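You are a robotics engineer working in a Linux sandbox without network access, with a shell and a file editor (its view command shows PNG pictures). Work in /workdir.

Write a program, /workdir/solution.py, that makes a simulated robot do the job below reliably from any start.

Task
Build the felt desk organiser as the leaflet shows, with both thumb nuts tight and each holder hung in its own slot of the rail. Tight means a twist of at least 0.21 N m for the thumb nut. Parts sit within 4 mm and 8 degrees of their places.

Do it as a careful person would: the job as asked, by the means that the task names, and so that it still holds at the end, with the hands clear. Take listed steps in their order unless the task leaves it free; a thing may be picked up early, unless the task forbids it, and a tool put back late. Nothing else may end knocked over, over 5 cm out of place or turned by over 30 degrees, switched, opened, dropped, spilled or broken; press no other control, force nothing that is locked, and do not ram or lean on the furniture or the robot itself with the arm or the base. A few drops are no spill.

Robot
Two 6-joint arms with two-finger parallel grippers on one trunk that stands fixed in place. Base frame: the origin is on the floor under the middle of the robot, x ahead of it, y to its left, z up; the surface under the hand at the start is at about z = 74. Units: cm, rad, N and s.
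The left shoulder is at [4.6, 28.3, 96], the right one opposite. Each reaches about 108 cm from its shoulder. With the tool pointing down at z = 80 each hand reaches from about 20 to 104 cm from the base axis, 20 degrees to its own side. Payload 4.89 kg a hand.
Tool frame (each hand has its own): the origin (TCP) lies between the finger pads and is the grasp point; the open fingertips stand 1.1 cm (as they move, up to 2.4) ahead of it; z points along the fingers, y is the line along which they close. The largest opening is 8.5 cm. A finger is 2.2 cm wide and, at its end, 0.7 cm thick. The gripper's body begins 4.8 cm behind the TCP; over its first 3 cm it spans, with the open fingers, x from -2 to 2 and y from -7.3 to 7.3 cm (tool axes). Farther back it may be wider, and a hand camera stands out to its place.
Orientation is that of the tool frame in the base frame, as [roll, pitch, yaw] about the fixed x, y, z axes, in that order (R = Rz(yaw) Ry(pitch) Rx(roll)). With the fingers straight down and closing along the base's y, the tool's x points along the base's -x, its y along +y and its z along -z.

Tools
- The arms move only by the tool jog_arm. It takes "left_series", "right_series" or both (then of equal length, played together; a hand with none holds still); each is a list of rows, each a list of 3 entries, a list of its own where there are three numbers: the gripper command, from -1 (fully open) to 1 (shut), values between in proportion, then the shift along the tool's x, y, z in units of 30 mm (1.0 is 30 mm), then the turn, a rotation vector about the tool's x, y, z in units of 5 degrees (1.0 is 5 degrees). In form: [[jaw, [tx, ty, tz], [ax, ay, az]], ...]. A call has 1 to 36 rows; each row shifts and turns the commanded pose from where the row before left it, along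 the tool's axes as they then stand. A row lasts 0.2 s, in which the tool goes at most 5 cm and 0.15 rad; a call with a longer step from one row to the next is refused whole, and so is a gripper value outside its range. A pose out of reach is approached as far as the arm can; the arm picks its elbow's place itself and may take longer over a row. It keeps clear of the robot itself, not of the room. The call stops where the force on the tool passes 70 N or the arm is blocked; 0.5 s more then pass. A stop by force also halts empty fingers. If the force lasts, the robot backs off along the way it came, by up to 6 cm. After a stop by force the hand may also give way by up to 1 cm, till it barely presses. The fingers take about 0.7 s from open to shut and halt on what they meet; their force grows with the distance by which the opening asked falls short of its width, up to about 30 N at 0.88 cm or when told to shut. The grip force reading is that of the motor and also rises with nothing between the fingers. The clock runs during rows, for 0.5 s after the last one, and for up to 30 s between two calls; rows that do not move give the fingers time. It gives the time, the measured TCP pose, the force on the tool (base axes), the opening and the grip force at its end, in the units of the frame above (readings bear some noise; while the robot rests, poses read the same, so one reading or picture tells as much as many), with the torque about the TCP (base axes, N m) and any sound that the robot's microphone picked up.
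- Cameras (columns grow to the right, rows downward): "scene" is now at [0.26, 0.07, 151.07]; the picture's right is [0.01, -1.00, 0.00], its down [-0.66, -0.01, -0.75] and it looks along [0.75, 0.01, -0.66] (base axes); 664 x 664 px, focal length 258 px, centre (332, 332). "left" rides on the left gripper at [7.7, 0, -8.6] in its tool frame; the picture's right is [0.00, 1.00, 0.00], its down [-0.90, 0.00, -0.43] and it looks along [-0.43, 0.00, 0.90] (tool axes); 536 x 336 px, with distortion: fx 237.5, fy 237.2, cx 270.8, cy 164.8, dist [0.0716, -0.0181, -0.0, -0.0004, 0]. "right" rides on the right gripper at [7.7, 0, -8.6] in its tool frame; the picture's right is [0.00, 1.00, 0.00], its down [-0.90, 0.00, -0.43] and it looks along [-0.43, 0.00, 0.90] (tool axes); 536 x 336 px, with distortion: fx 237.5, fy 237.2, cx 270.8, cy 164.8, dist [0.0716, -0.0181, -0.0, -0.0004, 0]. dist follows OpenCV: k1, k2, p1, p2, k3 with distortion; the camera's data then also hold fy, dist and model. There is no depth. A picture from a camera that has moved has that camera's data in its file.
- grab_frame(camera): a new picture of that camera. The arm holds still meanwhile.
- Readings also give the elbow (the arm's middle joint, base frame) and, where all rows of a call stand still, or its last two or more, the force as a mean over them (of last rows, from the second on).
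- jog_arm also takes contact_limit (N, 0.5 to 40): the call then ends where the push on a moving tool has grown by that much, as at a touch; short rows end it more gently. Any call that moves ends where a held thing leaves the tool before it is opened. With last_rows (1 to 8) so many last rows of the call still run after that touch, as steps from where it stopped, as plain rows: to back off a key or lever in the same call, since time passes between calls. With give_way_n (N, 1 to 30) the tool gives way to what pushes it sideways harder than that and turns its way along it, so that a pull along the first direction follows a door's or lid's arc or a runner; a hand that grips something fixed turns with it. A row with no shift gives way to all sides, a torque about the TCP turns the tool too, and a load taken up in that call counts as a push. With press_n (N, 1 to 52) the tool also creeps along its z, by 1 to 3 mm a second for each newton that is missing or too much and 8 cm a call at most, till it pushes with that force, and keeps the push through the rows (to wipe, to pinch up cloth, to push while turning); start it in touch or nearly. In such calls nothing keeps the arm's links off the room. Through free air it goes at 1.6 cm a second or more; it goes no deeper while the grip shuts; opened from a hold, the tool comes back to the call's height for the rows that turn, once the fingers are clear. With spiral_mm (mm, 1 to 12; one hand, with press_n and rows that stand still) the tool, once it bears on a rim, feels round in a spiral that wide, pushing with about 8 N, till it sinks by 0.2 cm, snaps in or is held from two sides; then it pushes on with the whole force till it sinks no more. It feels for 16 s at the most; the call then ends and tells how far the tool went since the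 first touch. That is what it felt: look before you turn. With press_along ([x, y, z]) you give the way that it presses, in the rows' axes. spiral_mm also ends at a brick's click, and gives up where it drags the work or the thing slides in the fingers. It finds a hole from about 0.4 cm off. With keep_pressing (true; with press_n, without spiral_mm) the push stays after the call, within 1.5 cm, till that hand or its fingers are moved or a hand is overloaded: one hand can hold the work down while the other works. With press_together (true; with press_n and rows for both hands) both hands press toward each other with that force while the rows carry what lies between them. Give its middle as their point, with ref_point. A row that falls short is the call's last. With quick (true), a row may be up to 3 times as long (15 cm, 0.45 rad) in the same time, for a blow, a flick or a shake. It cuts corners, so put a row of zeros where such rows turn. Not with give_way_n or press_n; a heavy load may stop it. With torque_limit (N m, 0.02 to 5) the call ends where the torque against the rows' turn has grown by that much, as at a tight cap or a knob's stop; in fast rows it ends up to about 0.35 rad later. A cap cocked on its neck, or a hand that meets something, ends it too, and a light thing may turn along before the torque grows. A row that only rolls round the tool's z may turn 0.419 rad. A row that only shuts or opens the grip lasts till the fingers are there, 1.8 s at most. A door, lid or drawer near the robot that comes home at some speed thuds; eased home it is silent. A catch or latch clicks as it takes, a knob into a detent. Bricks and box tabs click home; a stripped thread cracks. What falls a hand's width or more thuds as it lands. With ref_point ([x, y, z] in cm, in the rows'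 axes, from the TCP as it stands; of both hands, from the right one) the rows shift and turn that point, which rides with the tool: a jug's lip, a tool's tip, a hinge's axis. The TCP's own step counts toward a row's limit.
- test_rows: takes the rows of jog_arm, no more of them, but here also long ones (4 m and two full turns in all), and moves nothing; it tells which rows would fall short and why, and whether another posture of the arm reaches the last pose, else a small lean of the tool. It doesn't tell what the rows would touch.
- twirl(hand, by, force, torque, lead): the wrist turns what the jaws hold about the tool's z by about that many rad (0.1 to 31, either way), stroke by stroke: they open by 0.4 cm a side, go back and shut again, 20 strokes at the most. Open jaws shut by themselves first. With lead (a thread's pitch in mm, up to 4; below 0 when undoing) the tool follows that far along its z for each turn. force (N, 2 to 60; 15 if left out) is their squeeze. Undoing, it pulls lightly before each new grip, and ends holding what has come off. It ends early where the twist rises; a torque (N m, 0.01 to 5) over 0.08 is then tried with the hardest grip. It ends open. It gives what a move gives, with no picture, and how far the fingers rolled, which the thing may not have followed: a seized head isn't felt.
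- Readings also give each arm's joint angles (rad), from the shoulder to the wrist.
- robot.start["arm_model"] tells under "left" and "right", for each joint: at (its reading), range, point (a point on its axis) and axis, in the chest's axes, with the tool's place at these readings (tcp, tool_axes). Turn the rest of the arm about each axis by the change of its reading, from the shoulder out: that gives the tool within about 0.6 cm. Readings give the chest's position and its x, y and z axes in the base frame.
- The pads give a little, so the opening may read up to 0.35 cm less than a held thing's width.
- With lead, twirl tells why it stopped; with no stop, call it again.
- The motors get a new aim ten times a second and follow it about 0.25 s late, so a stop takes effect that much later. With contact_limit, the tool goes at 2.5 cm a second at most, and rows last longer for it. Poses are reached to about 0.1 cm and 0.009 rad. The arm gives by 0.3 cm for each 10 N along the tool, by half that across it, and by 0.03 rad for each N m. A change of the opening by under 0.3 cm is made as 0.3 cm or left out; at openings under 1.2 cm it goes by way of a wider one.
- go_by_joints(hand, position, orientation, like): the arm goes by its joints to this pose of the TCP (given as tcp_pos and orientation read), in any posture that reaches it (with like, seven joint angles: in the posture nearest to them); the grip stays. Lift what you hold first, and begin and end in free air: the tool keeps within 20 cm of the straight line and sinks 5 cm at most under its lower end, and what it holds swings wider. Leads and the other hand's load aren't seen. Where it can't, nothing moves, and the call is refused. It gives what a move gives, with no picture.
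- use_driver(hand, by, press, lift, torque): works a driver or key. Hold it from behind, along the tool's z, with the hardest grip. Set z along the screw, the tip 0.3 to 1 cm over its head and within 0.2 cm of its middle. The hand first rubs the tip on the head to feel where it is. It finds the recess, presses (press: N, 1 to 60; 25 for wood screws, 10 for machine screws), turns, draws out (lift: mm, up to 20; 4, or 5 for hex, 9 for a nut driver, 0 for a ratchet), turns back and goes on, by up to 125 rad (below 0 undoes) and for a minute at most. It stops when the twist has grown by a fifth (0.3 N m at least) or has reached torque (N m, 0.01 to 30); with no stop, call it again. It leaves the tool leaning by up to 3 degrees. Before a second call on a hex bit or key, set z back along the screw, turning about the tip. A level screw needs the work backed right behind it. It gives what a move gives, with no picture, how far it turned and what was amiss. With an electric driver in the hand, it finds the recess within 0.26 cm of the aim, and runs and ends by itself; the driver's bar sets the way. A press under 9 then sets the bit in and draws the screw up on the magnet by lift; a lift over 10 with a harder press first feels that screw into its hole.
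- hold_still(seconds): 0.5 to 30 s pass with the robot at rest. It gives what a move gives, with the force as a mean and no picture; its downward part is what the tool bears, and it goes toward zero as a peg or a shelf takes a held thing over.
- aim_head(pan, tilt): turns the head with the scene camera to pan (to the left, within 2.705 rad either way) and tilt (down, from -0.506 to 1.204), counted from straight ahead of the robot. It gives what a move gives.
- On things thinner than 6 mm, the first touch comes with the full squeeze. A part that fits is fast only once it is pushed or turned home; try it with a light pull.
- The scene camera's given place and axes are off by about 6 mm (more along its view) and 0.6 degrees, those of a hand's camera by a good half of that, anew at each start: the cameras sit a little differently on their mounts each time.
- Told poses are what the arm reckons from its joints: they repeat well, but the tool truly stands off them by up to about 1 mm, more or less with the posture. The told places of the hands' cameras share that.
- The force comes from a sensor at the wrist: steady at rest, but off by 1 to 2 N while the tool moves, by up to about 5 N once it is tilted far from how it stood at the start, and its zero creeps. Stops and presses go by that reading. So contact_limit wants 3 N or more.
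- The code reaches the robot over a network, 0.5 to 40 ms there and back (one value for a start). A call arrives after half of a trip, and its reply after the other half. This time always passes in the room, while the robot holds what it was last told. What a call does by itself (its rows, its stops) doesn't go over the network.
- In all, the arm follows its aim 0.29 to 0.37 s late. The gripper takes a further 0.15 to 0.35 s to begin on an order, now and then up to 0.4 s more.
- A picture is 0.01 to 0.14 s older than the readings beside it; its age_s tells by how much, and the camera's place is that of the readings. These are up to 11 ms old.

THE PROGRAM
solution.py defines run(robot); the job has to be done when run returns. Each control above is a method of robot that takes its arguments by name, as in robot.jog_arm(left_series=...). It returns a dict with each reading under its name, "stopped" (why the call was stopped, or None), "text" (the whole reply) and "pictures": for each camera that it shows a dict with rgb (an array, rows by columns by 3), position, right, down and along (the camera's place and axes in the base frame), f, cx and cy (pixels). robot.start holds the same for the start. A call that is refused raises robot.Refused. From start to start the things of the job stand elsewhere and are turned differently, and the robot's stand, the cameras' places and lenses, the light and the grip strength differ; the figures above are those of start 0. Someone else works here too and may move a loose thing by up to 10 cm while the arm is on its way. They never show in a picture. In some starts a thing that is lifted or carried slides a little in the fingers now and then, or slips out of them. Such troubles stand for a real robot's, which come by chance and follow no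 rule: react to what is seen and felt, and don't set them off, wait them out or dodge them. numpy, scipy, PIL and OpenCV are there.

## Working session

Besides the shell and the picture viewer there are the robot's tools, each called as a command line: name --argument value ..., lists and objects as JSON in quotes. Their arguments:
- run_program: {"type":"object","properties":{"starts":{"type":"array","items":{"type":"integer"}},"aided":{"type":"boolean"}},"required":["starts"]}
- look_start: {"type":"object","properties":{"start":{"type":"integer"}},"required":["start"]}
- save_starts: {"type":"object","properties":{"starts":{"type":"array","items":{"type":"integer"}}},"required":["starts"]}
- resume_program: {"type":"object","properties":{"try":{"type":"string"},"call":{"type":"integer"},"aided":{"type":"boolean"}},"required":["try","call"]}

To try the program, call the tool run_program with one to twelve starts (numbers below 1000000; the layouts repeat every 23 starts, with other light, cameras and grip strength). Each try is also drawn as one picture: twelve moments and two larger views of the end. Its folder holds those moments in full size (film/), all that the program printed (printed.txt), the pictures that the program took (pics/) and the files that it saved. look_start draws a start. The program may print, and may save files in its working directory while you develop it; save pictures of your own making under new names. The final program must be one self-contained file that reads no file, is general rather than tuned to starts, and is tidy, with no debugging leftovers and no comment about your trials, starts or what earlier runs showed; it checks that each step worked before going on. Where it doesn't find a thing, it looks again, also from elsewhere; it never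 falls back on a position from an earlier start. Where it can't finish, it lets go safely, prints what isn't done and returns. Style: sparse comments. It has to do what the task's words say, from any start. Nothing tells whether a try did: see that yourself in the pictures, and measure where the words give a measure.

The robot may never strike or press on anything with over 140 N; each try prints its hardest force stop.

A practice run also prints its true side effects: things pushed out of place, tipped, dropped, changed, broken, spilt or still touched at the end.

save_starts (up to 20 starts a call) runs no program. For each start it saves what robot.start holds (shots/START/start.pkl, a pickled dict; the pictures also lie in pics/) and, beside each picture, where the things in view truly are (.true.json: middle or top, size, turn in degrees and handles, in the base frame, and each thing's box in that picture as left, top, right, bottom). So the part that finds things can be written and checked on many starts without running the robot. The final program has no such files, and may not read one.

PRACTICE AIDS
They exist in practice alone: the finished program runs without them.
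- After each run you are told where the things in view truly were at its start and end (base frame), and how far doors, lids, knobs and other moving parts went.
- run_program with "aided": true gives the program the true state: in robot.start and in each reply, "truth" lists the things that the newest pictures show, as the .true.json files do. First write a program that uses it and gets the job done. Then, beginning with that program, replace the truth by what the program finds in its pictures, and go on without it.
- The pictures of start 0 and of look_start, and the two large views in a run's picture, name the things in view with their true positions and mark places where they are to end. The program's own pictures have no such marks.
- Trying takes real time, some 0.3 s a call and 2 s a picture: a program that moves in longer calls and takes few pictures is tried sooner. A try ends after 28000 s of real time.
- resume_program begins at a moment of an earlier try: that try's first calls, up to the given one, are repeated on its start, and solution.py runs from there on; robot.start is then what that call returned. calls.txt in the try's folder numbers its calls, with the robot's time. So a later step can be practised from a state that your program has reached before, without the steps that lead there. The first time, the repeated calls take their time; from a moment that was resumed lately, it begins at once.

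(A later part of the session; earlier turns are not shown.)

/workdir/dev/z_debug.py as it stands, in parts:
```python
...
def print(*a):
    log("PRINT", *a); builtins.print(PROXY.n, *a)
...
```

```bash
cd /workdir; cat dev/src/c_vision.py
```

```text
# Seeing

HUES = {"red": (2, 14), "orange": (-50, 15), "yellow": (-87, 11), "green": (-147, 14), "teal": (174, 6),
        "blue": (155, 7)}
GREYS = {"dark": (0.0, -0.25), "white": (0.1, 0.35), "metal": (-0.4, -0.1)}
CELL, CORNER, CELLS = 0.5, np.array([54.0, -72.0, TABLE + 0.1]), np.array([132, 268, 40])
RESTING = np.array([1.0, 1.0, 0.001, 1e-4, 1e-4, 0.2])
FREE = np.array([1.0, 1.0, 1.0, 0.2, 0.2, 0.2])
SHAKE = np.array([0.06, 0.06, 0.06, 0.0015, 0.0015, 0.0015])
SURE = 0.55
MOUNT = np.array([0.3, 0.3, 0.4, 0.007, 0.007, 0.007])


def ramp(value, zero, one):
    return np.clip((value - zero) / (one - zero), 0, 1)


def sample(image, u, v, how=cv2.INTER_LINEAR):
    return cv2.remap(image, np.float32(u), np.float32(v), how)


class Camera:
    """What has been learnt about a hand camera: its error of mounting and the colour it gives the table."""

    def __init__(self):
        self.error = np.zeros(6)
        self.wood = np.array([110.0, 95.0, 80.0])


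class Shot:
    def __init__(self, picture, camera, arms):
        u, _, vt = np.linalg.svd(np.array([picture[k] for k in ("right", "down", "along")], float).T)
        self.told = pose(picture["position"], u @ vt)
        self.camera, self.arms, self.shake = camera, arms, np.zeros(6)
        self.image = np.float32(picture["rgb"])
        self.focal = np.float32([picture["f"], picture.get("fy", picture["f"])])
        self.centre = np.float32([picture["cx"], picture["cy"]])
        self.lens = [float(k) for k in picture.get("dist", [0] * 5)]
        self.size = np.array(self.image.shape[1::-1])
        self.cache = {}
        self.settle()
        table = np.c_[np.mgrid[64:102:1.5, -56:30:1.5].reshape(2, -1).T, np.full(26 * 58, TABLE)]
        uv, ok = self.project(table)
        ok &= ~arms.hide(table, self.eye)
        seen = self.image[uv[ok, 1].astype(int), uv[ok, 0].astype(int)] + 4
        tone = np.log(seen[:, 0] / seen[:, 2])
        seen = seen[abs(tone - np.log(camera.wood[0] / camera.wood[2])) < 0.22]
        if len(seen) > 60:
            light = np.percentile(seen[:, 1], 55)
            camera.wood = light * np.median(seen / seen[:, 1:2], 0)
        self.wood = camera.wood

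    def settle(self):
        error = self.camera.error + self.shake
        T = self.told @ pose(error[:3], rot(error[3:]))
        self.R, self.eye = T[:3, :3], T[:3, 3]

    def project(self, points, border=2):
        c = (points - self.eye.astype(points.dtype)) @ self.R.astype(points.dtype)
        depth = np.maximum(c[..., 2], 0.5)
        x, y = c[..., 0] / depth, c[..., 1] / depth
        r = np.minimum(x * x + y * y, 2.5)
        k1, k2, p1, p2, k3 = self.lens
        g = 1 + r * (k1 + r * (k2 + r * k3))
        u = (x * g + 2 * p1 * x * y + p2 * (r + 2 * x * x)) * self.focal[0] + self.centre[0]
        v = (y * g + p1 * (r + 2 * y * y) + 2 * p2 * x * y) * self.focal[1] + self.centre[1]
        ok = (depth > 3) & (u > border) & (v > border) & (u < self.size[0] - border) & (v < self.size[1] - border)
        return np.stack([u, v], -1), ok

    def tint(self, colour):
        """For each pixel, how well it goes with a colour."""
        if colour not in self.cache:
            level = np.log((cv2.GaussianBlur(self.image, (0, 0), 0.7) + 4) / np.float32(self.wood))
            a, b, light = level[..., 0] - level[..., 1], level[..., 2] - level[..., 1], level.mean(2)
            if colour in HUES:
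                hue, width = HUES[colour]
                off = abs((np.degrees(np.arctan2(b, a)) - hue + 180) % 360 - 180)
                fit = ramp(off, width + 6, width) * ramp(np.hypot(a, b), 0.28, 0.48)
            elif colour in GREYS:
                fit = ramp(np.hypot(a + 0.15, b - 0.18), 0.16, 0.09) * ramp(light, *GREYS[colour])
            else:
                fit = ramp(np.hypot(a, b), 0.13, 0.07)
            self.cache[colour] = np.uint8(255 * fit + 0.5)
        return self.cache[colour] / np.float32(255)

    def rays(self):
        uv = np.mgrid[1.5:self.size[1]:4, 1.5:self.size[0]:4][::-1].transpose(1, 2, 0)
        flat = (uv - self.centre) / self.focal
        flat /= 1 + self.lens[0] * 0.7 * dot(flat, flat)[..., None]
        return unit(np.dstack([flat, np.ones(flat.shape[:2])])) @ self.R.T

    def unblocked(self):
        """For each pixel, whether it looks past the robot's arms."""
        if "unblocked" not in self.cache:
            rays = self.rays()
            clear = ~self.arms.hide(self.eye + 45 * rays.reshape(-1, 3), self.eye, 0.05)
            self.cache["unblocked"] = cv2.resize(np.float32(clear).reshape(rays.shape[:2]), tuple(self.size))
        return self.cache["unblocked"]

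    def unexplained(self, table, known):
        """For each pixel, whether it looks at the table's top rather than past it or at a known solid."""
        rays = self.rays()
        cell = (self.eye + rays * (TABLE - self.eye[2]) / np.minimum(rays[..., 2:], -0.01) - CORNER) / CELL
        mask = cv2.resize(sample(np.float32(table), cell[..., 1], cell[..., 0]), tuple(self.size))
        for uv in self.project(known.corners())[0]:
            cv2.fillConvexPoly(mask, cv2.convexHull(np.int32(uv.round().clip(-9999, 9999))), 0.0)
        return mask


class Sighting:
    """A thing's edge samples that a shot can see, and the picture's edges within a span of pixels across each."""

    def __init__(self, shot, edges, colour, own, others, span):
        tangent = edges[:, 3:6]
        across = np.cross(tangent, unit(edges[:, :3] - shot.eye))
        points = edges[:, :3] + edges[:, 6:] * unit(across)
        uv, ok = shot.project(points, 6)
        ok &= dot(across, across) > 0.08
        for solids, grow in ((own, -0.04), (others, 0.08), (shot.arms, 0.08)):
            if ok.any():
                ok[ok] = ~solids.hide(points[ok], shot.eye, grow)
        self.shot, self.points, self.uv = shot, points[ok], uv[ok]
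        if len(self.points) >= 4:
            slope = (shot.project(self.points[:, None] + 0.01 * EYE)[0] - self.uv[:, None]) / 0.01
            self.along = unit((tangent[ok][:, None] @ slope)[:, 0])
            self.normal = self.along[:, ::-1] * (-1, 1)
            self.slope = (slope @ self.normal[..., None])[..., 0]
            self.scan(colour, span)

    def scan(self, colour, span):
        steps = np.arange(-span - 1, span + 1.01, 0.5)
        at = self.uv[:, None] + steps[:, None] * self.normal[:, None]
        profile = sum(sample(self.shot.image, *(at + k * self.along[:, None]).transpose(2, 0, 1), cv2.INTER_CUBIC)
                      for k in (-1.4, 0, 1.4)) / 3
        change = profile[:, 2:] - profile[:, :-2]
        change = np.sqrt(dot(change, change) * 100 / (profile[:, 1:-1].mean(2).clip(0) + 15))
        a, b, c, steps = change[:, :-2], change[:, 1:-1], change[:, 2:], steps[2:-2]
        power = b
        if colour in HUES:
            sides = (at[:, 2:-2] + k * self.normal[:, None] for k in (-2, 2))
            tint = self.shot.tint(colour)
            near, far = (sample(tint, *side.transpose(2, 0, 1)) for side in sides)
            power = b * (0.2 + 0.6 * np.maximum(near, far) + 1.2 * abs(near - far))
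        self.peaks = np.where((b >= a) & (b > c) & (power > 4), power, 0)
        best = np.arange(len(b)), (np.sqrt(self.peaks) * np.exp(-0.5 * (steps / (0.6 * span)) ** 2)).argmax(1)
        self.strength = self.peaks[best]
        shift = 0.25 * (a - c)[best] / np.minimum((a - 2 * b + c)[best], -1e-6)
        self.offset = np.where(self.strength > 0, steps[best[1]] + shift, 0)

    def marks(self):
        return np.exp(-(self.offset / 0.9) ** 2) * ramp(self.strength, 3, 11)

    def trust(self):
        """Weights for the samples: errors along one edge go together, and edges side by side get mixed up."""
        across, along = (abs(self.uv @ way.T - dot(self.uv, way)).T for way in (self.normal, self.along))
        parallel = abs(self.normal @ self.normal.T) > 0.98
        mixed = parallel & (along < 6) & (across > 0.35) & (across < 2.6)
        fellows = (parallel & (across < 0.35 + 0.01 * along)).sum(1)
        return np.where(mixed.any(1), 0.5, 1.0) * 8 / (fellows + 9)

    def motion(self, pivot):
        """How many pixels each sample goes across its edge for a shift, and for a turn about a pivot."""
        return np.c_[self.slope, np.cross(self.points - pivot, self.slope)]


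def sightings(thing, shots, others, span):
    edges, own = thing.edges(), thing.solids()
    found = (Sighting(shot, edges, thing.shape.colour, own, others, span) for shot in shots)
    return [sighting for sighting in found if len(sighting.points) >= 4]


def adjust(things, doubts, shots, others, spans, shake=False, calibrate=False, careful=False):
    """Fits the poses of things to the edges in the shots, and if asked the cameras' poses with them."""
    cameras = list({id(s.camera): s.camera for s in shots}.values()) if calibrate else []
    shaken = shots if shake else []
    doubts = list(doubts) + [SHAKE] * len(shaken) + [MOUNT] * len(cameras)
    stiff = block_diag(*(np.diag(d ** -2.0) if d.ndim == 1 else inv(d) for d in doubts))
    moved = np.zeros((len(things), 6))
    for span in spans:
        rows, offsets, weights = [np.zeros((0, len(stiff)))], [[]], [[]]
        for i, thing in enumerate(things):
            for seen in sightings(thing, shots, others + solids_of(things[:i] + things[i + 1:]), span):
                row = np.zeros((len(seen.points), len(stiff) // 6, 6))
                row[:, i] = seen.motion(thing.centre())
                view = -seen.motion(seen.shot.eye) @ block_diag(seen.shot.R, seen.shot.R)
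                if shake:
                    row[:, len(things) + shots.index(seen.shot)] = view
                if calibrate:
                    row[:, len(things) + len(shaken) + cameras.index(seen.shot.camera)] = view
                rows.append(row.reshape(len(row), -1))
                offsets.append(seen.offset)
                weights.append(np.minimum(seen.strength / 25, 1) * (0.25 * seen.trust() if careful else 1))
        J, offset, weight = np.vstack(rows), np.concatenate(offsets), np.concatenate(weights)
        so_far = np.concatenate([moved.ravel()] + [s.shake for s in shaken] + [c.error for c in cameras])
        step = np.zeros(len(stiff))
        for loose in (0.6, 0.3, 0.25, 0.25):
            w = weight / (1 + ((offset - J @ step) / (loose * span)) ** 2)
            step = np.linalg.solve(J.T @ (J * w[:, None]) + stiff, J.T @ (w * offset) - stiff @ so_far)
        steps = iter(step.reshape(-1, 6))
        moved += step[:moved.size].reshape(-1, 6)
        for thing in things:
            thing.move(nudged(thing.T, next(steps), thing.centre()))
        for shot in shaken:
            shot.shake = shot.shake + next(steps)
        for camera in cameras:
            camera.error = camera.error + next(steps)
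        for shot in shaken or shots * calibrate:
            shot.settle()


def support(thing, shots, others):
    """The share of the visible edge samples that the shots bear out, and how many are visible."""
    marks = np.concatenate([[]] + [seen.marks() for seen in sightings(thing, shots, others, 1.5)])
    return marks.sum() / (len(marks) + 5), len(marks)


def evidence(thing, shots, others):
    """How much the shots speak for a pose, edge by edge, and the share of its edges that they bear out."""
    found = [(seen.marks(), seen.trust()) for seen in sightings(thing, shots, others, 1.5)]
    marks, weights = np.hstack([np.zeros((2, 0))] + found)
    return weights @ (marks - 0.3), weights @ marks / (weights.sum() + 2)


def surprise(steps):
    return 2 * np.log1p(2 * dot(steps, steps))


def candidates(thing, spread, shots, others, count=4, span=36):
    """Steps from the believed pose, in units of the spread, that lay many samples on edges."""
    found = sightings(thing, shots, others, span)
    if not found:
        return []
    J = np.vstack([seen.motion(thing.centre()) for seen in found]) @ spread
    weights = np.concatenate([seen.trust() for seen in found])
    marks = np.float32(ramp(np.vstack([seen.peaks for seen in found]), 3, 11))
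    steps = RNG.standard_t(3, (2000, 6)) * (RNG.random((2000, 6)) < 0.6) * 1.5
    for blur, size in ((5, 0.6), (3.5, 0.4), (2.5, 0.2), (1.6, 0.1), (1.3, 0)):
        spreadout = np.minimum(cv2.GaussianBlur(marks, (31, 1), blur) * 2.5 * blur, 1)
        spreadout -= 0.5 * cv2.blur(spreadout, (41, 1))
        index = np.clip(2 * (steps @ J.T + span) + 0.5, 0, 4 * span).astype(int)
        value = spreadout[np.arange(len(J)), index] @ weights - surprise(steps)
        steps = steps[np.argsort(0.6 * ranks(steps.round() @ 9.0 ** np.arange(6), value) - value)[:100]]
        if size:
            kicks = RNG.standard_t(3, (900, 6)) * (RNG.random((900, 6)) < 0.4) * size
            steps = np.vstack([steps, np.tile(steps, (9, 1)) + kicks])
    chosen = []
    for step in steps:
        if all(abs(J @ (step - other)).max() > 3 for other in chosen):
            chosen.append(step)
    return chosen[:count]


def track(thing, spread, shots, others):
    """The likeliest pose near the believed one as (evidence, support, pose). A column of spread is a likely error."""
    options = []
    for start in [np.zeros(6)] + candidates(thing, spread, shots, others):
        trial = thing.copy_at(nudged(thing.T, spread @ start, thing.centre()))
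        spans = (3, 2, 2) if start.any() else (5, 3, 2, 2)
        adjust([trial], [spread @ spread.T], shots, others, spans, careful=True)
        step = np.linalg.solve(spread, np.r_[trial.centre() - thing.centre(), rotvec(trial.T @ inv(thing.T))])
        weight, share = evidence(trial, shots, others)
        options.append((weight - surprise(step), share, trial.T))
    return max(options, key=lambda option: option[0])


def skin(shape, R, count=90):
    """Points that show the shape's colour when it is turned by R, and points just beside it that do not."""
    rng, solids = np.random.default_rng(1), shape.solids
    half = solids.size[:, :3] + 0.75 * solids.size[:, 3:]
    faces = half.prod(1)[:, None] / half
    area = (faces * (1 if shape.colour in HUES else abs(R[2]) + 1e-4)).ravel()
    box, axis = np.divmod(rng.choice(len(area), 12 * count, p=area / area.sum()), 3)
    spot = rng.uniform(-1, 1, (len(box), 3))
    spot[np.arange(len(box)), axis] = rng.choice((-1, 1), len(box)) if shape.colour in HUES else np.sign(R[2, axis])
    points = solids.T[box, :3, 3] + spot * np.maximum(half[box] - 0.1, 0)
    beside = points + np.c_[unit(rng.normal(size=(len(box), 2))) * 1.3, np.zeros(len(box))] @ R
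    level, level_beside = points @ R[:2].T, beside @ R[:2].T
    clear = norm(level_beside[:, None] - level[:400], axis=2).min(1) > 0.8
    return points[:count], np.resize(beside[clear], (count // 2, 3))


def colour_match(thing, shots, others):
    points = carry(thing.T, skin(thing.shape, thing.T[:3, :3])[0])
    marks = [[]]
    for shot in shots:
        uv, ok = shot.project(points)
        ok &= ~(others + shot.arms).hide(points, shot.eye, 0.1)
        marks.append(shot.tint(thing.shape.colour)[uv[ok, 1].round().astype(int), uv[ok, 0].round().astype(int)])
    marks = np.concatenate(marks)
    return marks.sum() / (len(marks) + 1)


def colour_covered(thing, shots):
    """How much of the colour around the thing lies within its outline."""
    inside, total = 0.0, 1.0
    for shot in shots:
        uv, ok = shot.project(thing.solids().corners())
        if ok.any():
            low = np.maximum(uv.min((0, 1)) - 7, 0).astype(int)
            high = np.minimum(uv.max((0, 1)) + 8, shot.size).astype(int)
            tint = shot.tint(thing.shape.colour)[low[1]:high[1], low[0]:high[0]] > 0.7
            outline = np.zeros(tint.shape, np.uint8)
            for corners in np.int32(((uv - low) * 16).clip(-99999, 99999)):
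                cv2.fillConvexPoly(outline, cv2.convexHull(corners), 1, shift=4)
            inside, total = inside + (tint * outline).sum(), total + tint.sum()
    return inside / total


class Space:
    """A grid over the table that tells how far the shots agree on a colour at each place."""

    def __init__(self, shots, table=None):
        self.shots = shots
        self.points = np.indices(CELLS, np.float32).reshape(3, -1).T * np.float32(CELL) + np.float32(CORNER)
        self.maps = np.empty((len(shots), CELLS[0], CELLS[1] * CELLS[2], 2), np.int16)
        self.project()
        self.table = self.table_top() if table is None else table

    def project(self):
        for shot, maps in zip(self.shots, self.maps):
            for sheet, uv in zip(self.points.reshape(CELLS[0], -1, 3), maps):
                uv[:] = shot.project(sheet)[0].clip(-9, 999).round()
        self.seen = self.gather(shot.unblocked() for shot in self.shots) + 0.4

    def gather(self, images):
        return sum(cv2.remap(image, uv, None, cv2.INTER_NEAREST) for image, uv in zip(images, self.maps)).ravel()

    def ground(self, colour):
        return (self.gather(s.tint(colour) * s.unblocked() for s in self.shots) / self.seen).reshape(CELLS)[..., 0]

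    def table_top(self):
        wood = cv2.morphologyEx(np.uint8(self.ground("wood") > 0.6), cv2.MORPH_OPEN, np.ones((3, 3)))
        _, labels, stats, _ = cv2.connectedComponentsWithStats(wood)
        wood = np.uint8(labels == 1 + stats[1:, cv2.CC_STAT_AREA].argmax())
        box = cv2.boxPoints(cv2.minAreaRect(cv2.findNonZero(wood)))
        return cv2.fillConvexPoly(0 * wood, np.int32(box.round()), 1)

    def leaflets(self):
        """The poses of the leaflets, each from the long line where its foot meets the table."""
        white, found = cv2.morphologyEx(self.ground("metal"), cv2.MORPH_CLOSE, np.ones((3, 3))), []
        x, y = np.mgrid[-50:51, -50:51] * CELL
        yaws, responses = np.radians(np.arange(-36, 37, 2)), []
        for yaw in yaws:
            behind, along = x * np.cos(yaw) + y * np.sin(yaw), abs(y * np.cos(yaw) - x * np.sin(yaw))
            kernel = 2.0 * ((behind > 0) & (behind < 4) & (along < 21)) - ((abs(behind) < 4) & (along < 24))
            responses.append(cv2.filter2D(white, -1, np.float32(kernel), borderType=cv2.BORDER_REPLICATE))
        responses = np.array(responses) * self.table * (CORNER[0] + CELL * np.arange(CELLS[0]) > 90)[:, None]
        while responses.max() > 220:
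            turn, *cell = np.unravel_index(responses.argmax(), responses.shape)
            foot = np.r_[CORNER[:2] + CELL * np.array(cell), TABLE]
            found.append(pose(foot, rot((yaws[turn] - np.pi / 2) * Z) @ about(X, -27)))
            responses[..., max(0, cell[1] - 76):cell[1] + 76] = 0
        return found

    def agreement(self, colour, things):
        alike = solids_of(t for t in things if t.shape is LEAFLET or colour in GREYS and t.shape.colour in GREYS)
        share = self.gather(s.tint(colour) * s.unblocked() * (0.5 + 0.5 * s.unexplained(self.table, alike))
                            for s in self.shots) / self.seen
        cells = np.flatnonzero(share > 0.2)
        share[cells[solids_of(things).contain(self.points[cells])]] = 0.2
        return (share.reshape(CELLS) ** 2 * self.table[..., None]).ravel()

    def propose(self, shape, things, count, leaning=False):
        """Likely poses of a shape, found by letting many guesses climb the colour's agreement."""
        share = self.agreement(shape.colour, things)
        if share.max() < 0.1:
            return []
        cells = np.flatnonzero(share > 0.3 * share.max())
        crowd = cv2.blur(np.float32(share.reshape(CELLS) ** 2).sum(2), (15, 15)).ravel()
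        chance = share[cells] ** 2 / np.sqrt(crowd[cells // CELLS[2]] + 0.02)
        rests = shape.rests
        if leaning:
            rests = pose(R=Rotation.random(60, random_state=RNG).as_matrix())
            rests[:30, :3, :3] = rot(RNG.normal(size=(30, 3)) * 0.25) @ RNG.choice(shape.rests, 30)[:, :3, :3]
        skins = np.float32([np.vstack(skin(shape, T[:3, :3], 60)) for T in rests])
        weights = np.r_[np.full(60, 1 / 60), np.full(30, -0.8 / 30)]
        strides = np.int32([CELLS[1] * CELLS[2], CELLS[2], 1])

        def score(T, kind):
            index = np.int32((carry(np.float32(T), skins[kind]) - np.float32(CORNER)) / CELL + 0.5)
            return share[np.clip(index, 0, np.int32(CELLS - 1), out=index) @ strides] @ weights

        def grounded(T, raised):
            low = shape.solids.at(T).lowest() - TABLE
            T[:, 2, 3] += np.clip(low, 0, np.where(raised, 19 if leaning else 2.2, 0)) - low
            return T

        n = 12000
        kind, raised = RNG.integers(len(rests), size=n), RNG.random(n) < (0.7 if leaning else 0.35)
        T = pose(R=about(Z, RNG.uniform(0, 360, n))) @ rests[kind]
        anchor = carry(T, skins[kind, RNG.integers(60, size=n)][:, None])[:, 0]
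        T[:, :3, 3] += self.points[RNG.choice(cells, n, p=chance / chance.sum())] - anchor
        T = grounded(T, raised)
        value = score(T, kind)
        swing = np.array([1, 1, 0.6, leaning / shape.radius, leaning / shape.radius, 1 / shape.radius])
        for keep, rounds, size in ((900, 14, 1.2), (300, 20, 0.7), (160, 30, 0.3)):
            region = place(T, shape.middle)[:, :2] // 12 @ (1, 50)
            crowding = ranks(2 * kind + raised, value) + 2 * ranks(region, value)
            chosen = np.argsort(crowding * 0.4 / keep - value)[:keep]
            T, kind, raised, value = T[chosen], kind[chosen], raised[chosen], value[chosen]
            for _ in range(rounds):
                step = RNG.normal(size=(keep, 6)) * swing * size * (RNG.random((keep, 6)) < 0.6)
                step[:, :2] += T[:, :2, 0] * RNG.normal(size=(keep, 1)) * size * shape.radius / 12
                trial = grounded(nudged(T, step, place(T, shape.middle)), raised)
                trial_value = score(trial, kind)
                better = trial_value > value
                T[better], value[better] = trial[better], trial_value[better]
        found, values = [], []
        for i in np.argsort(-value):
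            if value[i] > 0.3 * value.max() and is_new(shape, T[i], found, 1.0, 25):
                values.append(value[i] - 0.04 * sum(apart(T[i], U, shape.middle)[0] < 6 for U in found))
                found.append(T[i])
        return [found[i] for i in np.argsort(values)[::-1][:count]]


def ranks(groups, value):
    """Each value's place within its group, from the top."""
    order = np.lexsort((-value, groups))
    rank = np.empty(len(order))
    rank[order] = np.arange(len(order)) - np.searchsorted(groups[order], groups[order])
    return rank


def is_new(shape, T, known, distance, angle):
    if not known:
        return True
    off, turn = apart((T @ shape.twins)[:, None], np.array(known), shape.middle)
    return not ((off < distance) & (turn < angle)).any()


def levelled(shape, T):
    """The nearest pose in which the shape lies level, and how many degrees that is away."""
    ups = (shape.twins[:, None, :3, :3] @ shape.rests[:, 2, :3, None]).reshape(-1, 3)
    up = T[:3, :3] @ ups[np.argmax(ups @ T[2, :3])]
    angle = np.arccos(min(up[2], 1))
    return nudged(T, np.r_[0, 0, 0, unit(np.cross(up, Z)) * angle], place(T, shape.middle)), np.degrees(angle)


def at_height(shape, T, height):
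    return pose((TABLE + height - shape.solids.at(T).lowest()) * Z) @ T


def doubt_of(thing):
    """How freely a fit may move the thing: if it lies level it stays level, and on the table it stays there."""
    T, angle = levelled(thing.shape, thing.T)
    if angle > 0.7:
        return FREE
    raised = thing.lowest() > TABLE + 0.25
    thing.move(T if raised else at_height(thing.shape, T, 0))
    return RESTING + [0, 0, 0.5 * raised, 0, 0, 0]


def merit(thing, shots, others):
    if others.contain(carry(thing.T, thing.shape.filling)).mean() > 0.3 or thing.lowest() < TABLE - 0.5:
        return 0.0
    share, count = support(thing, shots, others)
    value = share * count / (count + 15) * (0.4 + 0.6 * ramp(colour_match(thing, shots, others), 0.1, 0.7))
    if thing.shape.colour in HUES:
        value *= 0.5 + 0.5 * colour_covered(thing, shots) ** 4
    upright = (thing.T @ thing.shape.twins)[:, 2, 2].max() > 0.9
    return value if upright else 0.92 * value


def best_shots(thing, shots, count=6):
    """The shots that show most of the thing from nearest."""
    points = carry(thing.T, thing.shape.edges[::8, :3])

    def worth(shot):
        uv, ok = shot.project(points)
        return shot.unblocked()[uv[ok, 1].astype(int), uv[ok, 0].astype(int)].sum() / norm(shot.eye - thing.centre())

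    return shots if len(shots) <= count else sorted(shots, key=worth)[-count:]


def best_fit(shape, guesses, shots, others, doubt=None, spans=(5, 3, 2)):
    """Each guess fitted to the edges, as (merit, pose) with the best first."""
    results = []
    for T in guesses:
        trial = Thing("", shape, T)
        useful = best_shots(trial, shots)
        adjust([trial], [doubt_of(trial) if doubt is None else doubt], useful, others, spans)
        results.append((merit(trial, useful, others), trial.T))
    return sorted(results, key=lambda r: -r[0])


def lookalikes(shape, T):
    """The poses that fill nearly the same space as T."""
    extent = np.ptp(shape.corners, axis=0)
    turns = [R for R in Rotation.create_group("O").as_matrix().round()
             if abs(abs(R) @ extent - extent).max() < 1.45]
    found = [T]
    for other in T @ shape.turned(turns):
        if is_new(shape, other, found, 9, 20):
            found.append(other)
    return found + [T @ pose(X * d) for d in (-1.4, -0.7, 0.7, 1.4) if shape.radius > 12]


def jiggled(shape, T, size, leaning=False):
    swing = np.array([1, 1, leaning, leaning / shape.radius, leaning / shape.radius, 1 / max(shape.radius, 3)])
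    return nudged(T, RNG.normal(size=6) * swing * size, place(T, shape.middle))


def polish(shape, guesses, shots, others, leaning=False):
    """The best of the guesses and of its lookalikes, with its merit."""
    doubt = FREE if leaning else None
    results = best_fit(shape, guesses, shots, others, doubt)
    for attempt in range(4):
        best = results[0][1]
        guesses = lookalikes(shape, best)
        if not leaning:
            height = shape.solids.at(best).lowest() - TABLE
            level = [T for T, angle in (levelled(shape, T) for T in guesses) if angle < 30]
            guesses = [at_height(shape, T, h) for T in level for h in ((0, height) if height > 0.25 else (0,))]
            guesses += [pose(d * Z) @ best for d in (-0.5, 0.5, 1) if height + d > 0.3]
        if attempt:
            guesses = [jiggled(shape, T, 0.3, leaning) for T in guesses * (1 + 8 // len(guesses))]
        results = sorted(results + best_fit(shape, guesses, shots, others, doubt), key=lambda r: -r[0])
        if results[0][0] > SURE and not is_new(shape, results[0][1], [best], 0.25, 5):
            break
    on_table = [r for r in results if shape.solids.at(r[1]).lowest() < TABLE + 0.25 and r[0] > 0.95 * results[0][0]]
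    return (on_table or results)[0]


def search(shape, space, things, leaning=False):
    """The best pose for a shape anywhere in the space, among other things, with its merit."""
    guesses = space.propose(shape, things, 14, leaning)
    return polish(shape, guesses, space.shots, solids_of(things), leaning) if guesses else (0.0, None)
```

```bash
cd /workdir; tools/lg.sh runs/032_start81 355 470 . 2>/dev/null | grep -v TEST | sed 's/base moved[^e]*e[^e]*err/B err/' | cut -c1-230 | head -150; cat tools/lg.sh
```

```text
#!/bin/sh
# lg.sh run from to [grep]
awk -v a=$2 -v b=$3 '{n=($1=="#")?$2:$1; if (n+0>=a && n+0<=b || $1=="TWIRL" && p) {print; p=1} else p=0}' /workdir/runs/$1/log.txt | sed 's/<module>\///; s/stopped in row/row/; s/(left hand)//; s/(right hand)//; s/: the force on the tool changed by as much as was asked.*/ limit/; s/, /,/g; s/close_ups\///' | grep -E "${4:-.}" | grep -v "look_from\|withdraw" | cut -c1-230
```

```bash
cd /workdir; tools/lg.sh 032_start81 355 470 . 2>/dev/null | grep -v TEST | sed 's/base moved[^e]*e[^e]*err/B err/' | cut -c1-230 | head -150
```

```text
# 355 refit second nut n1 seen [0.85] moved [0.01,0.02,0.0] 0.0deg err[0.0,0.12,0.0] yaw-80.6/-124.0 tilt0.0/0
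  356 t791 mount_all/take r p[92.69,-19.75,82.47] F[-0.2,0.0,0.3] M[0.03,-0.06,0.03] w5.81
  357 t794 mount_all/take r p[92.7,-19.85,77.44] F[-0.5,0.2,-0.4] M[-0.01,-0.08,0.03] w5.81
# 358 refit second nut n1 seen [0.68] moved [0.03,0.05,0.0] 0.0deg err[0.04,0.17,0.0] yaw-80.6/-124.0 tilt0.0/0
  359 t795 take/settle r p[92.8,-19.62,77.38] F[-0.2,-0.6,0.0] M[0.09,-0.03,0.01] w5.81
  360 t796 take/settle r p[92.71,-19.8,77.5] F[0.2,-0.4,-0.2] M[0.05,-0.01,0.01] w5.81
  361 t798 take/jaws r p[92.71,-19.79,77.5] F[0.1,-0.6,-0.5] M[0.09,-0.03,0.0] w2.73
  362 t800 lift/draw_out r p[92.72,-19.77,79.0] F[-0.2,-0.5,-0.8] M[0.07,-0.03,0.01] w2.73
  364 t804 insert/travel r p[85.44,-8.09,96.92] F[-0.2,0.1,-0.2] M[0.0,-0.04,0.01] w2.73
# 372 refit second nut n3 seen [0.69,0.68] moved [0.01,-0.01,-0.01] 0.4deg err[0.06,0.13,-0.01] yaw-66.6/-110.0 tilt0.6/1 B err[-0.02,0.18,0.05] yaw-96.1/-96.0 tilt0.0/0 off [-0.0,-0.11,2.18] 0.8
  373 t818 mount_all/insert r p[85.58,-8.17,96.84] F[-0.2,0.3,-0.3] M[-0.04,-0.05,0.02] w2.73
  374 t819 enter/feel r p[85.58,-8.16,96.84] F[-0.3,0.1,-0.5] M[0.0,-0.05,0.02] w2.73
  375 t820 enter/settle r p[85.58,-8.11,95.99] F[-0.3,0.1,-0.4] M[-0.02,-0.05,0.02] w2.73
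  376 t823 insert/enter r p[85.57,-8.18,95.29] F[-0.4,-0.4,-0.3] M[-0.01,-0.08,0.01] w2.73 STOP row 10  limit
  377 t824 is_caught/is_caught r p[85.57,-8.15,95.33] F[-0.4,-0.7,-0.3] M[0.03,-0.09,0.03] w2.73 STOP row 4  limit
  378 t825 is_caught/is_caught r p[85.57,-8.15,95.32] F[-0.2,-0.4,-0.3] M[0.02,-0.05,0.03] w2.73
# 378 caught True [0.03,-0.02,0.69]
  379 t826 tighten/jaws r p[85.58,-8.14,95.21] F[-0.2,0.1,-0.2] M[0.0,-0.04,0.03] w3.61
  380 t828 insert/tighten r p[86.12,-7.88,95.4] F[-0.6,0.0,-0.3] M[-0.03,-0.1,0.02] w3.61
  381 t875 insert/tighten r p[86.02,-8.03,95.64] F[-0.1,0.1,-0.4] M[0.01,-0.04,0.0] w0.0 STOP the grip shut on nothing
TWIRL clock: 874.8 | fingers rolled: 9.076 | strokes: 4 | stopped: the grip shut on nothing
  382 t877 insert/tighten r p[86.02,-8.03,95.64] F[-0.2,-0.1,-0.4] M[0.04,-0.03,0.0] w0.0 STOP the jaws are shut,and hold nothing
TWIRL clock: 877.0 | fingers rolled: 0.0 | strokes: 0 | stopped: the jaws are shut,and hold nothing
  383 t879 insert/tighten r p[86.02,-8.03,95.64] F[-0.1,-0.3,-0.5] M[0.03,-0.04,0.0] w0.0 STOP the jaws are shut,and hold nothing
TWIRL clock: 879.1 | fingers rolled: 0.0 | strokes: 0 | stopped: the jaws are shut,and hold nothing
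  384 t881 insert/tighten r p[86.02,-8.03,95.64] F[-0.4,-0.1,-0.5] M[0.03,-0.06,0.0] w0.0 STOP the jaws are shut,and hold nothing
TWIRL clock: 881.3 | fingers rolled: 0.0 | strokes: 0 | stopped: the jaws are shut,and hold nothing
  385 t884 insert/tighten r p[86.02,-8.03,95.64] F[0.0,-0.1,-0.3] M[0.02,-0.03,0.0] w0.0 STOP the jaws are shut,and hold nothing
TWIRL clock: 883.5 | fingers rolled: 0.0 | strokes: 0 | stopped: the jaws are shut,and hold nothing
  386 t886 insert/tighten r p[86.02,-8.03,95.64] F[-0.2,-0.1,-0.4] M[0.03,-0.07,0.0] w0.0 STOP the jaws are shut,and hold nothing
TWIRL clock: 885.6 | fingers rolled: 0.0 | strokes: 0 | stopped: the jaws are shut,and hold nothing
  387 t888 insert/tighten r p[86.02,-8.03,95.64] F[-0.1,-0.2,-0.4] M[0.04,-0.03,0.0] w0.0 STOP the jaws are shut,and hold nothing
TWIRL clock: 887.8 | fingers rolled: 0.0 | strokes: 0 | stopped: the jaws are shut,and hold nothing
# 391 refit second nut n2 seen [0.68,0.36,0.48] moved [-0.11,0.15,-0.07] 0.0deg err[-0.14,0.37,-0.57] yaw-96.1/91.0 tilt0.0/0 B err[-0.09,0.17,0.05] yaw-96.1/-96.0 tilt0.0/0 off [-0.15,-0.05,-0.0
  392 t896 let_go/jaws r p[86.02,-8.11,95.61] F[0.0,0.2,-0.6] M[-0.02,-0.01,0.02] w3.61
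  393 t899 let_go/back_off r p[84.68,-8.5,100.59] F[-0.1,0.1,-0.8] M[0.01,-0.03,0.03] w3.61
# 395 refit second nut n2 seen [0.7,0.86] moved [0.08,-0.2,0.55] 1.6deg err[-0.07,0.17,-0.02] yaw-96.9/91.0 tilt1.4/0 B err[-0.11,0.17,0.05] yaw-96.1/-96.0 tilt0.0/0 off [0.03,0.05,0.48] 1.6
# 395 PRINT the second nut is not yet in its place
# 395 plan second nut right set down cost 9.3 tool z[0.21,0.11,-0.97] x[-0.89,-0.38,-0.24] at [0.2,-0.4,2.8]
  399 t907 take/travel r p[83.65,-9.24,104.12] F[0.2,0.1,-0.5] M[0.0,-0.01,0.01] w3.61
  400 t908 take/jaws r p[83.65,-9.23,104.15] F[-0.1,0.1,-0.5] M[0.0,-0.05,0.0] w5.81
# 401 refit second nut n1 seen [0.85] moved [-0.01,-0.02,-0.0] 0.1deg err[-0.07,0.15,-0.02] yaw-96.9/91.0 tilt1.4/0
  402 t910 mount_all/take r p[84.63,-8.62,99.32] F[0.1,0.2,0.6] M[-0.04,0.03,0.01] w5.81
  403 t913 mount_all/take r p[85.7,-8.18,94.46] F[-0.3,-0.1,0.0] M[0.02,-0.06,0.02] w5.81
# 404 refit second nut n1 seen [0.65] moved [0.02,-0.0,0.01] 0.1deg err[-0.05,0.15,-0.01] yaw-96.9/91.0 tilt1.3/0
  405 t915 take/jaws r p[85.68,-8.16,94.49] F[-0.7,2.4,0.0] M[0.13,-0.07,0.0] w2.75
  406 t917 lift/draw_out r p[85.68,-8.15,94.5] F[-1.5,0.5,0.1] M[0.0,-0.03,-0.01] w2.75 STOP row 4  limit
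  407 t917 lift/draw_out r p[85.68,-8.15,94.5] F[-1.7,3.1,-0.1] M[-0.06,-0.13,0.0] w2.75
  408 t919 let_go/jaws r p[85.68,-8.25,94.48] F[-0.1,0.2,0.1] M[-0.01,-0.05,0.0] w3.67
  409 t921 let_go/back_off r p[84.64,-8.77,99.36] F[-0.4,0.2,0.0] M[0.0,-0.09,-0.01] w3.67
# 409 PRINT the second nut did not come free
# 416 confirm second nut 0.62 leaning True at [86.1,-7.9,92.4] merit 0.62 err[0.04,0.21,-0.12] yaw-90.2/91.0 tilt0.5/0
# 416 plan second nut right mount cost 7.5 tool z[-0.01,0.0,-1.0] x[1.0,-0.0,-0.01] at [-0.0,-0.6,2.7]
  418 t935 take/travel r p[85.62,-7.97,99.34] F[-0.2,0.4,-0.8] M[-0.06,-0.03,0.01] w8.51
  419 t936 take/jaws r p[85.62,-7.97,99.34] F[0.1,0.2,-0.9] M[-0.02,0.0,0.01] w5.83
# 420 refit second nut n1 seen [0.74] moved [-0.08,-0.05,0.01] 0.5deg err[-0.04,0.16,-0.11] yaw-90.2/91.0 tilt0.0/0
  421 t938 mount_all/take r p[85.51,-8.0,99.32] F[0.2,0.5,-0.7] M[-0.07,0.03,0.01] w5.83
  422 t941 mount_all/take r p[85.46,-7.93,94.28] F[0.0,0.1,-0.1] M[-0.01,-0.01,0.03] w5.83
# 423 refit second nut n1 seen [0.68] moved [-0.06,0.0,0.01] 0.0deg err[-0.1,0.16,-0.1] yaw-90.2/91.0 tilt0.0/0
  424 t943 take/jaws r p[85.47,-7.94,94.29] F[0.3,0.0,-0.4] M[-0.03,0.01,0.04] w2.79
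  425 t944 tighten/jaws r p[85.47,-7.94,94.29] F[0.3,0.3,-0.4] M[-0.04,0.04,0.03] w3.61
  426 t946 insert/tighten r p[86.11,-7.9,94.34] F[-0.5,-0.2,-0.7] M[0.02,-0.09,0.01] w3.61
  427 t1016 insert/tighten r p[86.11,-7.9,94.05] F[-0.1,0.3,-0.9] M[-0.04,-0.05,0.0] w4.2
TWIRL clock: 1016.1 | fingers rolled: 21.118 | strokes: 7
  428 t1066 insert/tighten r p[86.07,-7.96,93.99] F[0.9,0.2,-0.8] M[-0.02,0.1,0.0] w4.25 STOP the twist at the wrist rose to the torque asked for
TWIRL clock: 1065.6 | fingers rolled: 8.186 | strokes: 5 | stopped: the twist at the wrist rose to the torque asked for
  429 t1079 insert/tighten r p[86.07,-7.96,93.99] F[0.9,0.0,-0.8] M[0.01,0.1,0.0] w4.16 STOP the twist at the wrist rose to the torque asked for
TWIRL clock: 1078.7 | fingers rolled: 0.0 | strokes: 2 | stopped: the twist at the wrist rose to the torque asked for
# 433 refit second nut n2 seen [0.68,0.69] moved [0.08,-0.02,0.0] 0.2deg err[0.07,0.19,0.0] yaw-95.8/-171.0 tilt0.0/0 B err[-0.15,0.19,0.05] yaw-95.8/-96.0 tilt0.0/0 off [0.04,0.04,0.0] 0.0
  434 t1086 let_go/jaws r p[86.07,-7.97,94.0] F[0.8,0.1,-0.6] M[0.0,0.08,0.01] w3.63
  435 t1088 let_go/back_off r p[85.28,-8.16,99.02] F[1.0,0.1,-1.2] M[-0.01,0.13,0.0] w3.63
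# 437 refit second nut n2 seen [0.69,0.82] moved [0.0,-0.05,-0.06] 0.6deg err[0.07,0.14,-0.06] yaw-95.8/-171.0 tilt0.6/0 B err[-0.15,0.15,0.05] yaw-95.8/-96.0 tilt0.0/0 off [0.04,0.06,-0.06] 0.6
# 437 plan cable hook right mount cost 2.1 tool z[-0.03,0.26,-0.97] x[0.09,-0.96,-0.26] at [0.0,-3.0,2.8]
  441 t1099 take/travel r p[69.58,-21.59,86.47] F[0.4,0.0,0.2] M[-0.01,0.06,0.05] w3.63
  442 t1101 take/jaws r p[69.59,-21.6,86.47] F[0.5,-0.1,-0.2] M[0.01,0.06,0.05] w5.76
# 443 refit cable hook n1 seen [0.84] moved [-0.01,0.02,-0.0] 0.0deg err[-0.08,0.11,0.0] yaw5.6/6.0 tilt0.0/0
  444 t1103 mount_all/take r p[69.58,-20.37,81.62] F[0.3,-0.6,-0.4] M[0.09,0.02,0.05] w5.76
  445 t1106 mount_all/take r p[69.34,-19.04,76.71] F[0.2,-0.4,-0.2] M[0.06,0.01,0.04] w5.76
# 446 refit cable hook n1 seen [0.64] moved [0.02,0.04,0.0] 0.0deg err[-0.06,0.14,0.0] yaw5.5/6.0 tilt0.0/0
  447 t1108 take/jaws r p[69.34,-19.05,76.7] F[0.0,-0.2,-0.5] M[0.04,0.0,0.06] w2.79
  448 t1110 lift/draw_out r p[69.33,-19.05,78.17] F[0.3,-0.4,-0.8] M[0.06,0.04,0.01] w2.79
  450 t1114 insert/travel r p[81.11,-1.96,85.35] F[0.5,1.1,-0.3] M[-0.14,0.05,-0.03] w2.79
# 457 refit cable hook n3 seen [0.62,0.69] moved [0.1,0.02,-0.04] 0.7deg err[0.06,0.09,-0.09] yaw-95.8/-95.0 tilt0.7/0 B err[-0.05,0.12,0.05] yaw-96.0/-96.0 tilt0.0/0 off [-0.05,-1.29,2.13] 0.7
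  458 t1127 mount_all/insert r p[81.12,-2.03,85.43] F[0.6,0.7,-0.4] M[-0.08,0.05,-0.05] w2.79
  459 t1128 enter/feel r p[81.12,-2.03,85.42] F[0.8,1.1,-0.5] M[-0.12,0.06,-0.04] w2.79
  460 t1130 enter/settle r p[82.27,-2.14,85.17] F[1.0,0.9,-0.6] M[-0.11,0.1,-0.05] w2.79
  461 t1133 enter/lower r p[82.36,-2.12,84.05] F[0.9,1.2,-0.3] M[-0.13,0.1,-0.05] w2.79
  462 t1135 insert/seat_down r p[82.36,-2.11,83.24] F[0.8,1.7,0.1] M[-0.2,0.09,-0.08] w2.79
# 469 refit cable hook n3 seen [0.63,0.69] moved [0.03,0.0,0.04] 0.5deg err[0.06,0.14,-0.03] yaw-95.8/-96.0 tilt0.6/0 B err[-0.02,0.15,0.05] yaw-96.1/-96.0 tilt0.0/0 off [0.0,0.0,0.1] 0.7
  470 t1143 insert/untwist_rail r p[82.42,-2.13,83.24] F[0.1,1.2,-0.6] M[-0.14,0.08,-0.06] w2.79 STOP row 5  limit
```

```bash
cd /workdir; f(){ tools/lg.sh $1 $2 $3 . 2>/dev/null | grep -v TEST | sed 's/base moved[^e]*e[^e]*err/B err/' | cut -c1-200; }; f 032_start91 358 385; echo; f 032_start69 366 425; ls runs/032_start91/ov_036* runs/032_start69/ov_037* runs/032_start69/ov_039* runs/032_start69/ov_040*
```

```text
  361 t625 take/travel r p[74.74,-28.3,86.47] F[0.4,-0.8,0.1] M[0.12,0.07,0.0] w8.52
  362 t626 take/jaws r p[74.75,-28.3,86.44] F[0.9,-0.5,0.1] M[0.09,0.15,0.02] w5.84
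# 363 refit first nut n1 seen [0.82] moved [0.03,0.01,0.0] 0.0deg err[-0.0,-0.13,0.0] yaw-103.6/83.0 tilt0.0/0
  364 t628 mount_all/take r p[75.08,-27.02,81.63] F[0.8,-0.4,0.0] M[0.07,0.14,0.02] w5.84
  365 t631 mount_all/take r p[75.38,-25.84,76.8] F[1.0,-0.1,0.4] M[0.02,0.15,0.03] w5.84
# 366 refit first nut n1 seen [0.0] moved [0.0,0.0,0.0] 0.0deg err[-0.0,-0.13,0.0] yaw-103.6/83.0 tilt0.0/0
  367 t634 miss/back_off r p[75.11,-27.11,81.6] F[0.6,0.3,-0.2] M[-0.02,0.11,0.0] w5.84
# 367 PRINT the first nut was not where the fingers came down

  369 t634 take/travel r p[80.96,-46.94,86.94] F[0.7,0.2,0.0] M[-0.01,0.1,0.01] w8.51
  370 t635 take/jaws r p[80.96,-46.93,86.93] F[1.0,-0.2,-0.3] M[0.04,0.15,0.02] w5.85
# 371 refit first nut n1 seen [0.48] moved [0.33,-0.27,0.0] 0.2deg err[-0.04,0.27,0.0] yaw-149.9/115.0 tilt0.0/0
  372 t637 mount_all/take r p[81.43,-47.23,81.81] F[0.4,-0.3,0.2] M[0.06,0.06,0.0] w5.85
  373 t640 mount_all/take r p[81.31,-47.22,76.88] F[0.4,-0.1,0.2] M[0.03,0.06,0.0] w5.85
# 374 refit first nut n1 seen [0.16] moved [0.0,-0.0,-0.0] 0.0deg err[-0.04,0.27,0.0] yaw-149.9/115.0 tilt0.0/0
  375 t642 miss/back_off r p[81.33,-47.21,81.85] F[0.8,-0.7,-0.6] M[0.11,0.1,-0.01] w5.85
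# 375 PRINT the first nut was not where the fingers came down
# 394 confirm first nut 0.55 leaning False at [81.4,-47.5,74.8] merit 0.55 err[-0.04,0.01,-0.0] yaw-146.2/115.0 tilt0.0/0
# 394 plan first nut right set down cost 7.2 tool z[-0.0,0.0,-1.0] x[-0.9,0.44,0.0] at [-0.0,0.0,2.8]
  396 t667 take/travel r p[81.36,-47.51,86.9] F[0.6,0.0,-0.3] M[0.01,0.06,0.0] w8.51
  397 t668 take/jaws r p[81.36,-47.52,86.87] F[0.4,0.3,0.1] M[-0.03,0.04,0.0] w5.85
# 398 refit first nut n1 seen [0.83] moved [0.03,0.02,0.0] 0.1deg err[-0.01,0.03,-0.0] yaw-146.2/115.0 tilt0.0/0
  399 t670 mount_all/take r p[81.52,-47.46,82.25] F[2.6,-0.7,7.1] M[0.21,-0.01,-0.04] w6.22
  400 t672 mount_all/take r p[81.44,-47.45,80.93] F[0.6,-0.4,-0.7] M[0.07,0.08,-0.01] w5.77 STOP row 6  limit
  401 t674 miss/back_off r p[81.32,-47.42,86.01] F[-0.1,-0.3,-0.6] M[0.05,-0.03,-0.01] w5.85
# 401 PRINT the first nut was not where the fingers came down
# 420 confirm first nut 0.58 leaning False at [80.9,-49.0,74.8] merit 0.58 err[-0.06,0.09,-0.0] yaw84.9/117.0 tilt0.0/0
# 420 plan first nut right set down cost 7.2 tool z[0.0,-0.0,-1.0] x[0.91,0.42,0.0] at [-0.0,0.0,2.8]
  422 t702 take/travel r p[80.84,-48.99,86.89] F[0.1,0.0,0.0] M[0.02,0.0,0.0] w8.51
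  423 t703 take/jaws r p[80.84,-48.99,86.9] F[0.0,-0.3,-0.3] M[0.07,-0.02,0.0] w5.85
# 424 refit first nut n1 seen [0.83] moved [0.07,0.05,0.0] 0.0deg err[0.01,0.14,-0.0] yaw84.9/117.0 tilt0.0/0
  425 t706 mount_all/take r p[81.02,-48.95,81.88] F[0.5,0.0,0.5] M[0.02,0.06,0.01] w5.85
runs/032_start69/ov_0371_first_nut.jpg
runs/032_start69/ov_0374_first_nut.jpg
runs/032_start69/ov_0394_c_first_nut.jpg
runs/032_start69/ov_0398_first_nut.jpg
runs/032_start91/ov_0363_first_nut.jpg
runs/032_start91/ov_0366_first_nut.jpgls: cannot access 'runs/032_start69/ov_040*': No such file or directory
```

```bash
cd /workdir; python - <<E
from PIL import Image
fs=['runs/032_start91/ov_0363_first_nut.jpg','runs/032_start91/ov_0366_first_nut.jpg','runs/032_start69/ov_0371_first_nut.jpg','runs/032_start69/ov_0374_first_nut.jpg','runs/032_start69/ov_0398_first_nut.jpg']
ims=[Image.open(f) for f in fs]
print([i.size for i in ims])
W=sum(i.size[0] for i in ims[:3]); H=max(i.size[1] for i in ims)
o=Image.new('RGB',(W,2*H))
x=0
for k,i in enumerate(ims):
    if k==3: x=0
    o.paste(i,(x,H*(k//3))); x+=i.size[0]
o.save('view/a.png')
E
ls runs/032_start69/pics | head -5; ls runs/032_start69 | head -20; sed -n 395,403p runs/032_start69/calls.txt | cut -c1-200
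```

```text
[(400, 400), (400, 400), (400, 400), (400, 400), (400, 400)]
000_left.json
000_left.png
000_right.json
000_right.png
000_scene.json
calls.txt
confirm_0046.pkl
confirm_0052.pkl
confirm_0163.pkl
confirm_0394.pkl
confirm_0420.pkl
confirm_0590.pkl
confirm_0691.pkl
film
film.png
log.txt
ov_0046_c_second_nut.jpg
ov_0052_c_second_nut.jpg
ov_0056_second_nut.jpg
ov_0059_second_nut.jpg
ov_0064_second_nut.jpg
ov_0076_base.jpg
ov_0087_base.jpg
ov_0093_first_post.jpg
ov_0096_first_post.jpg
395 664.5 s test_rows
396 667.1 s jog_arm
397 668.5 s jog_arm
398 668.5 s grab_frame
399 670.5 s jog_arm
400 672.2 s jog_arm
401 674.4 s jog_arm
402 675.7 s jog_arm
403 675.7 s test_rows
```

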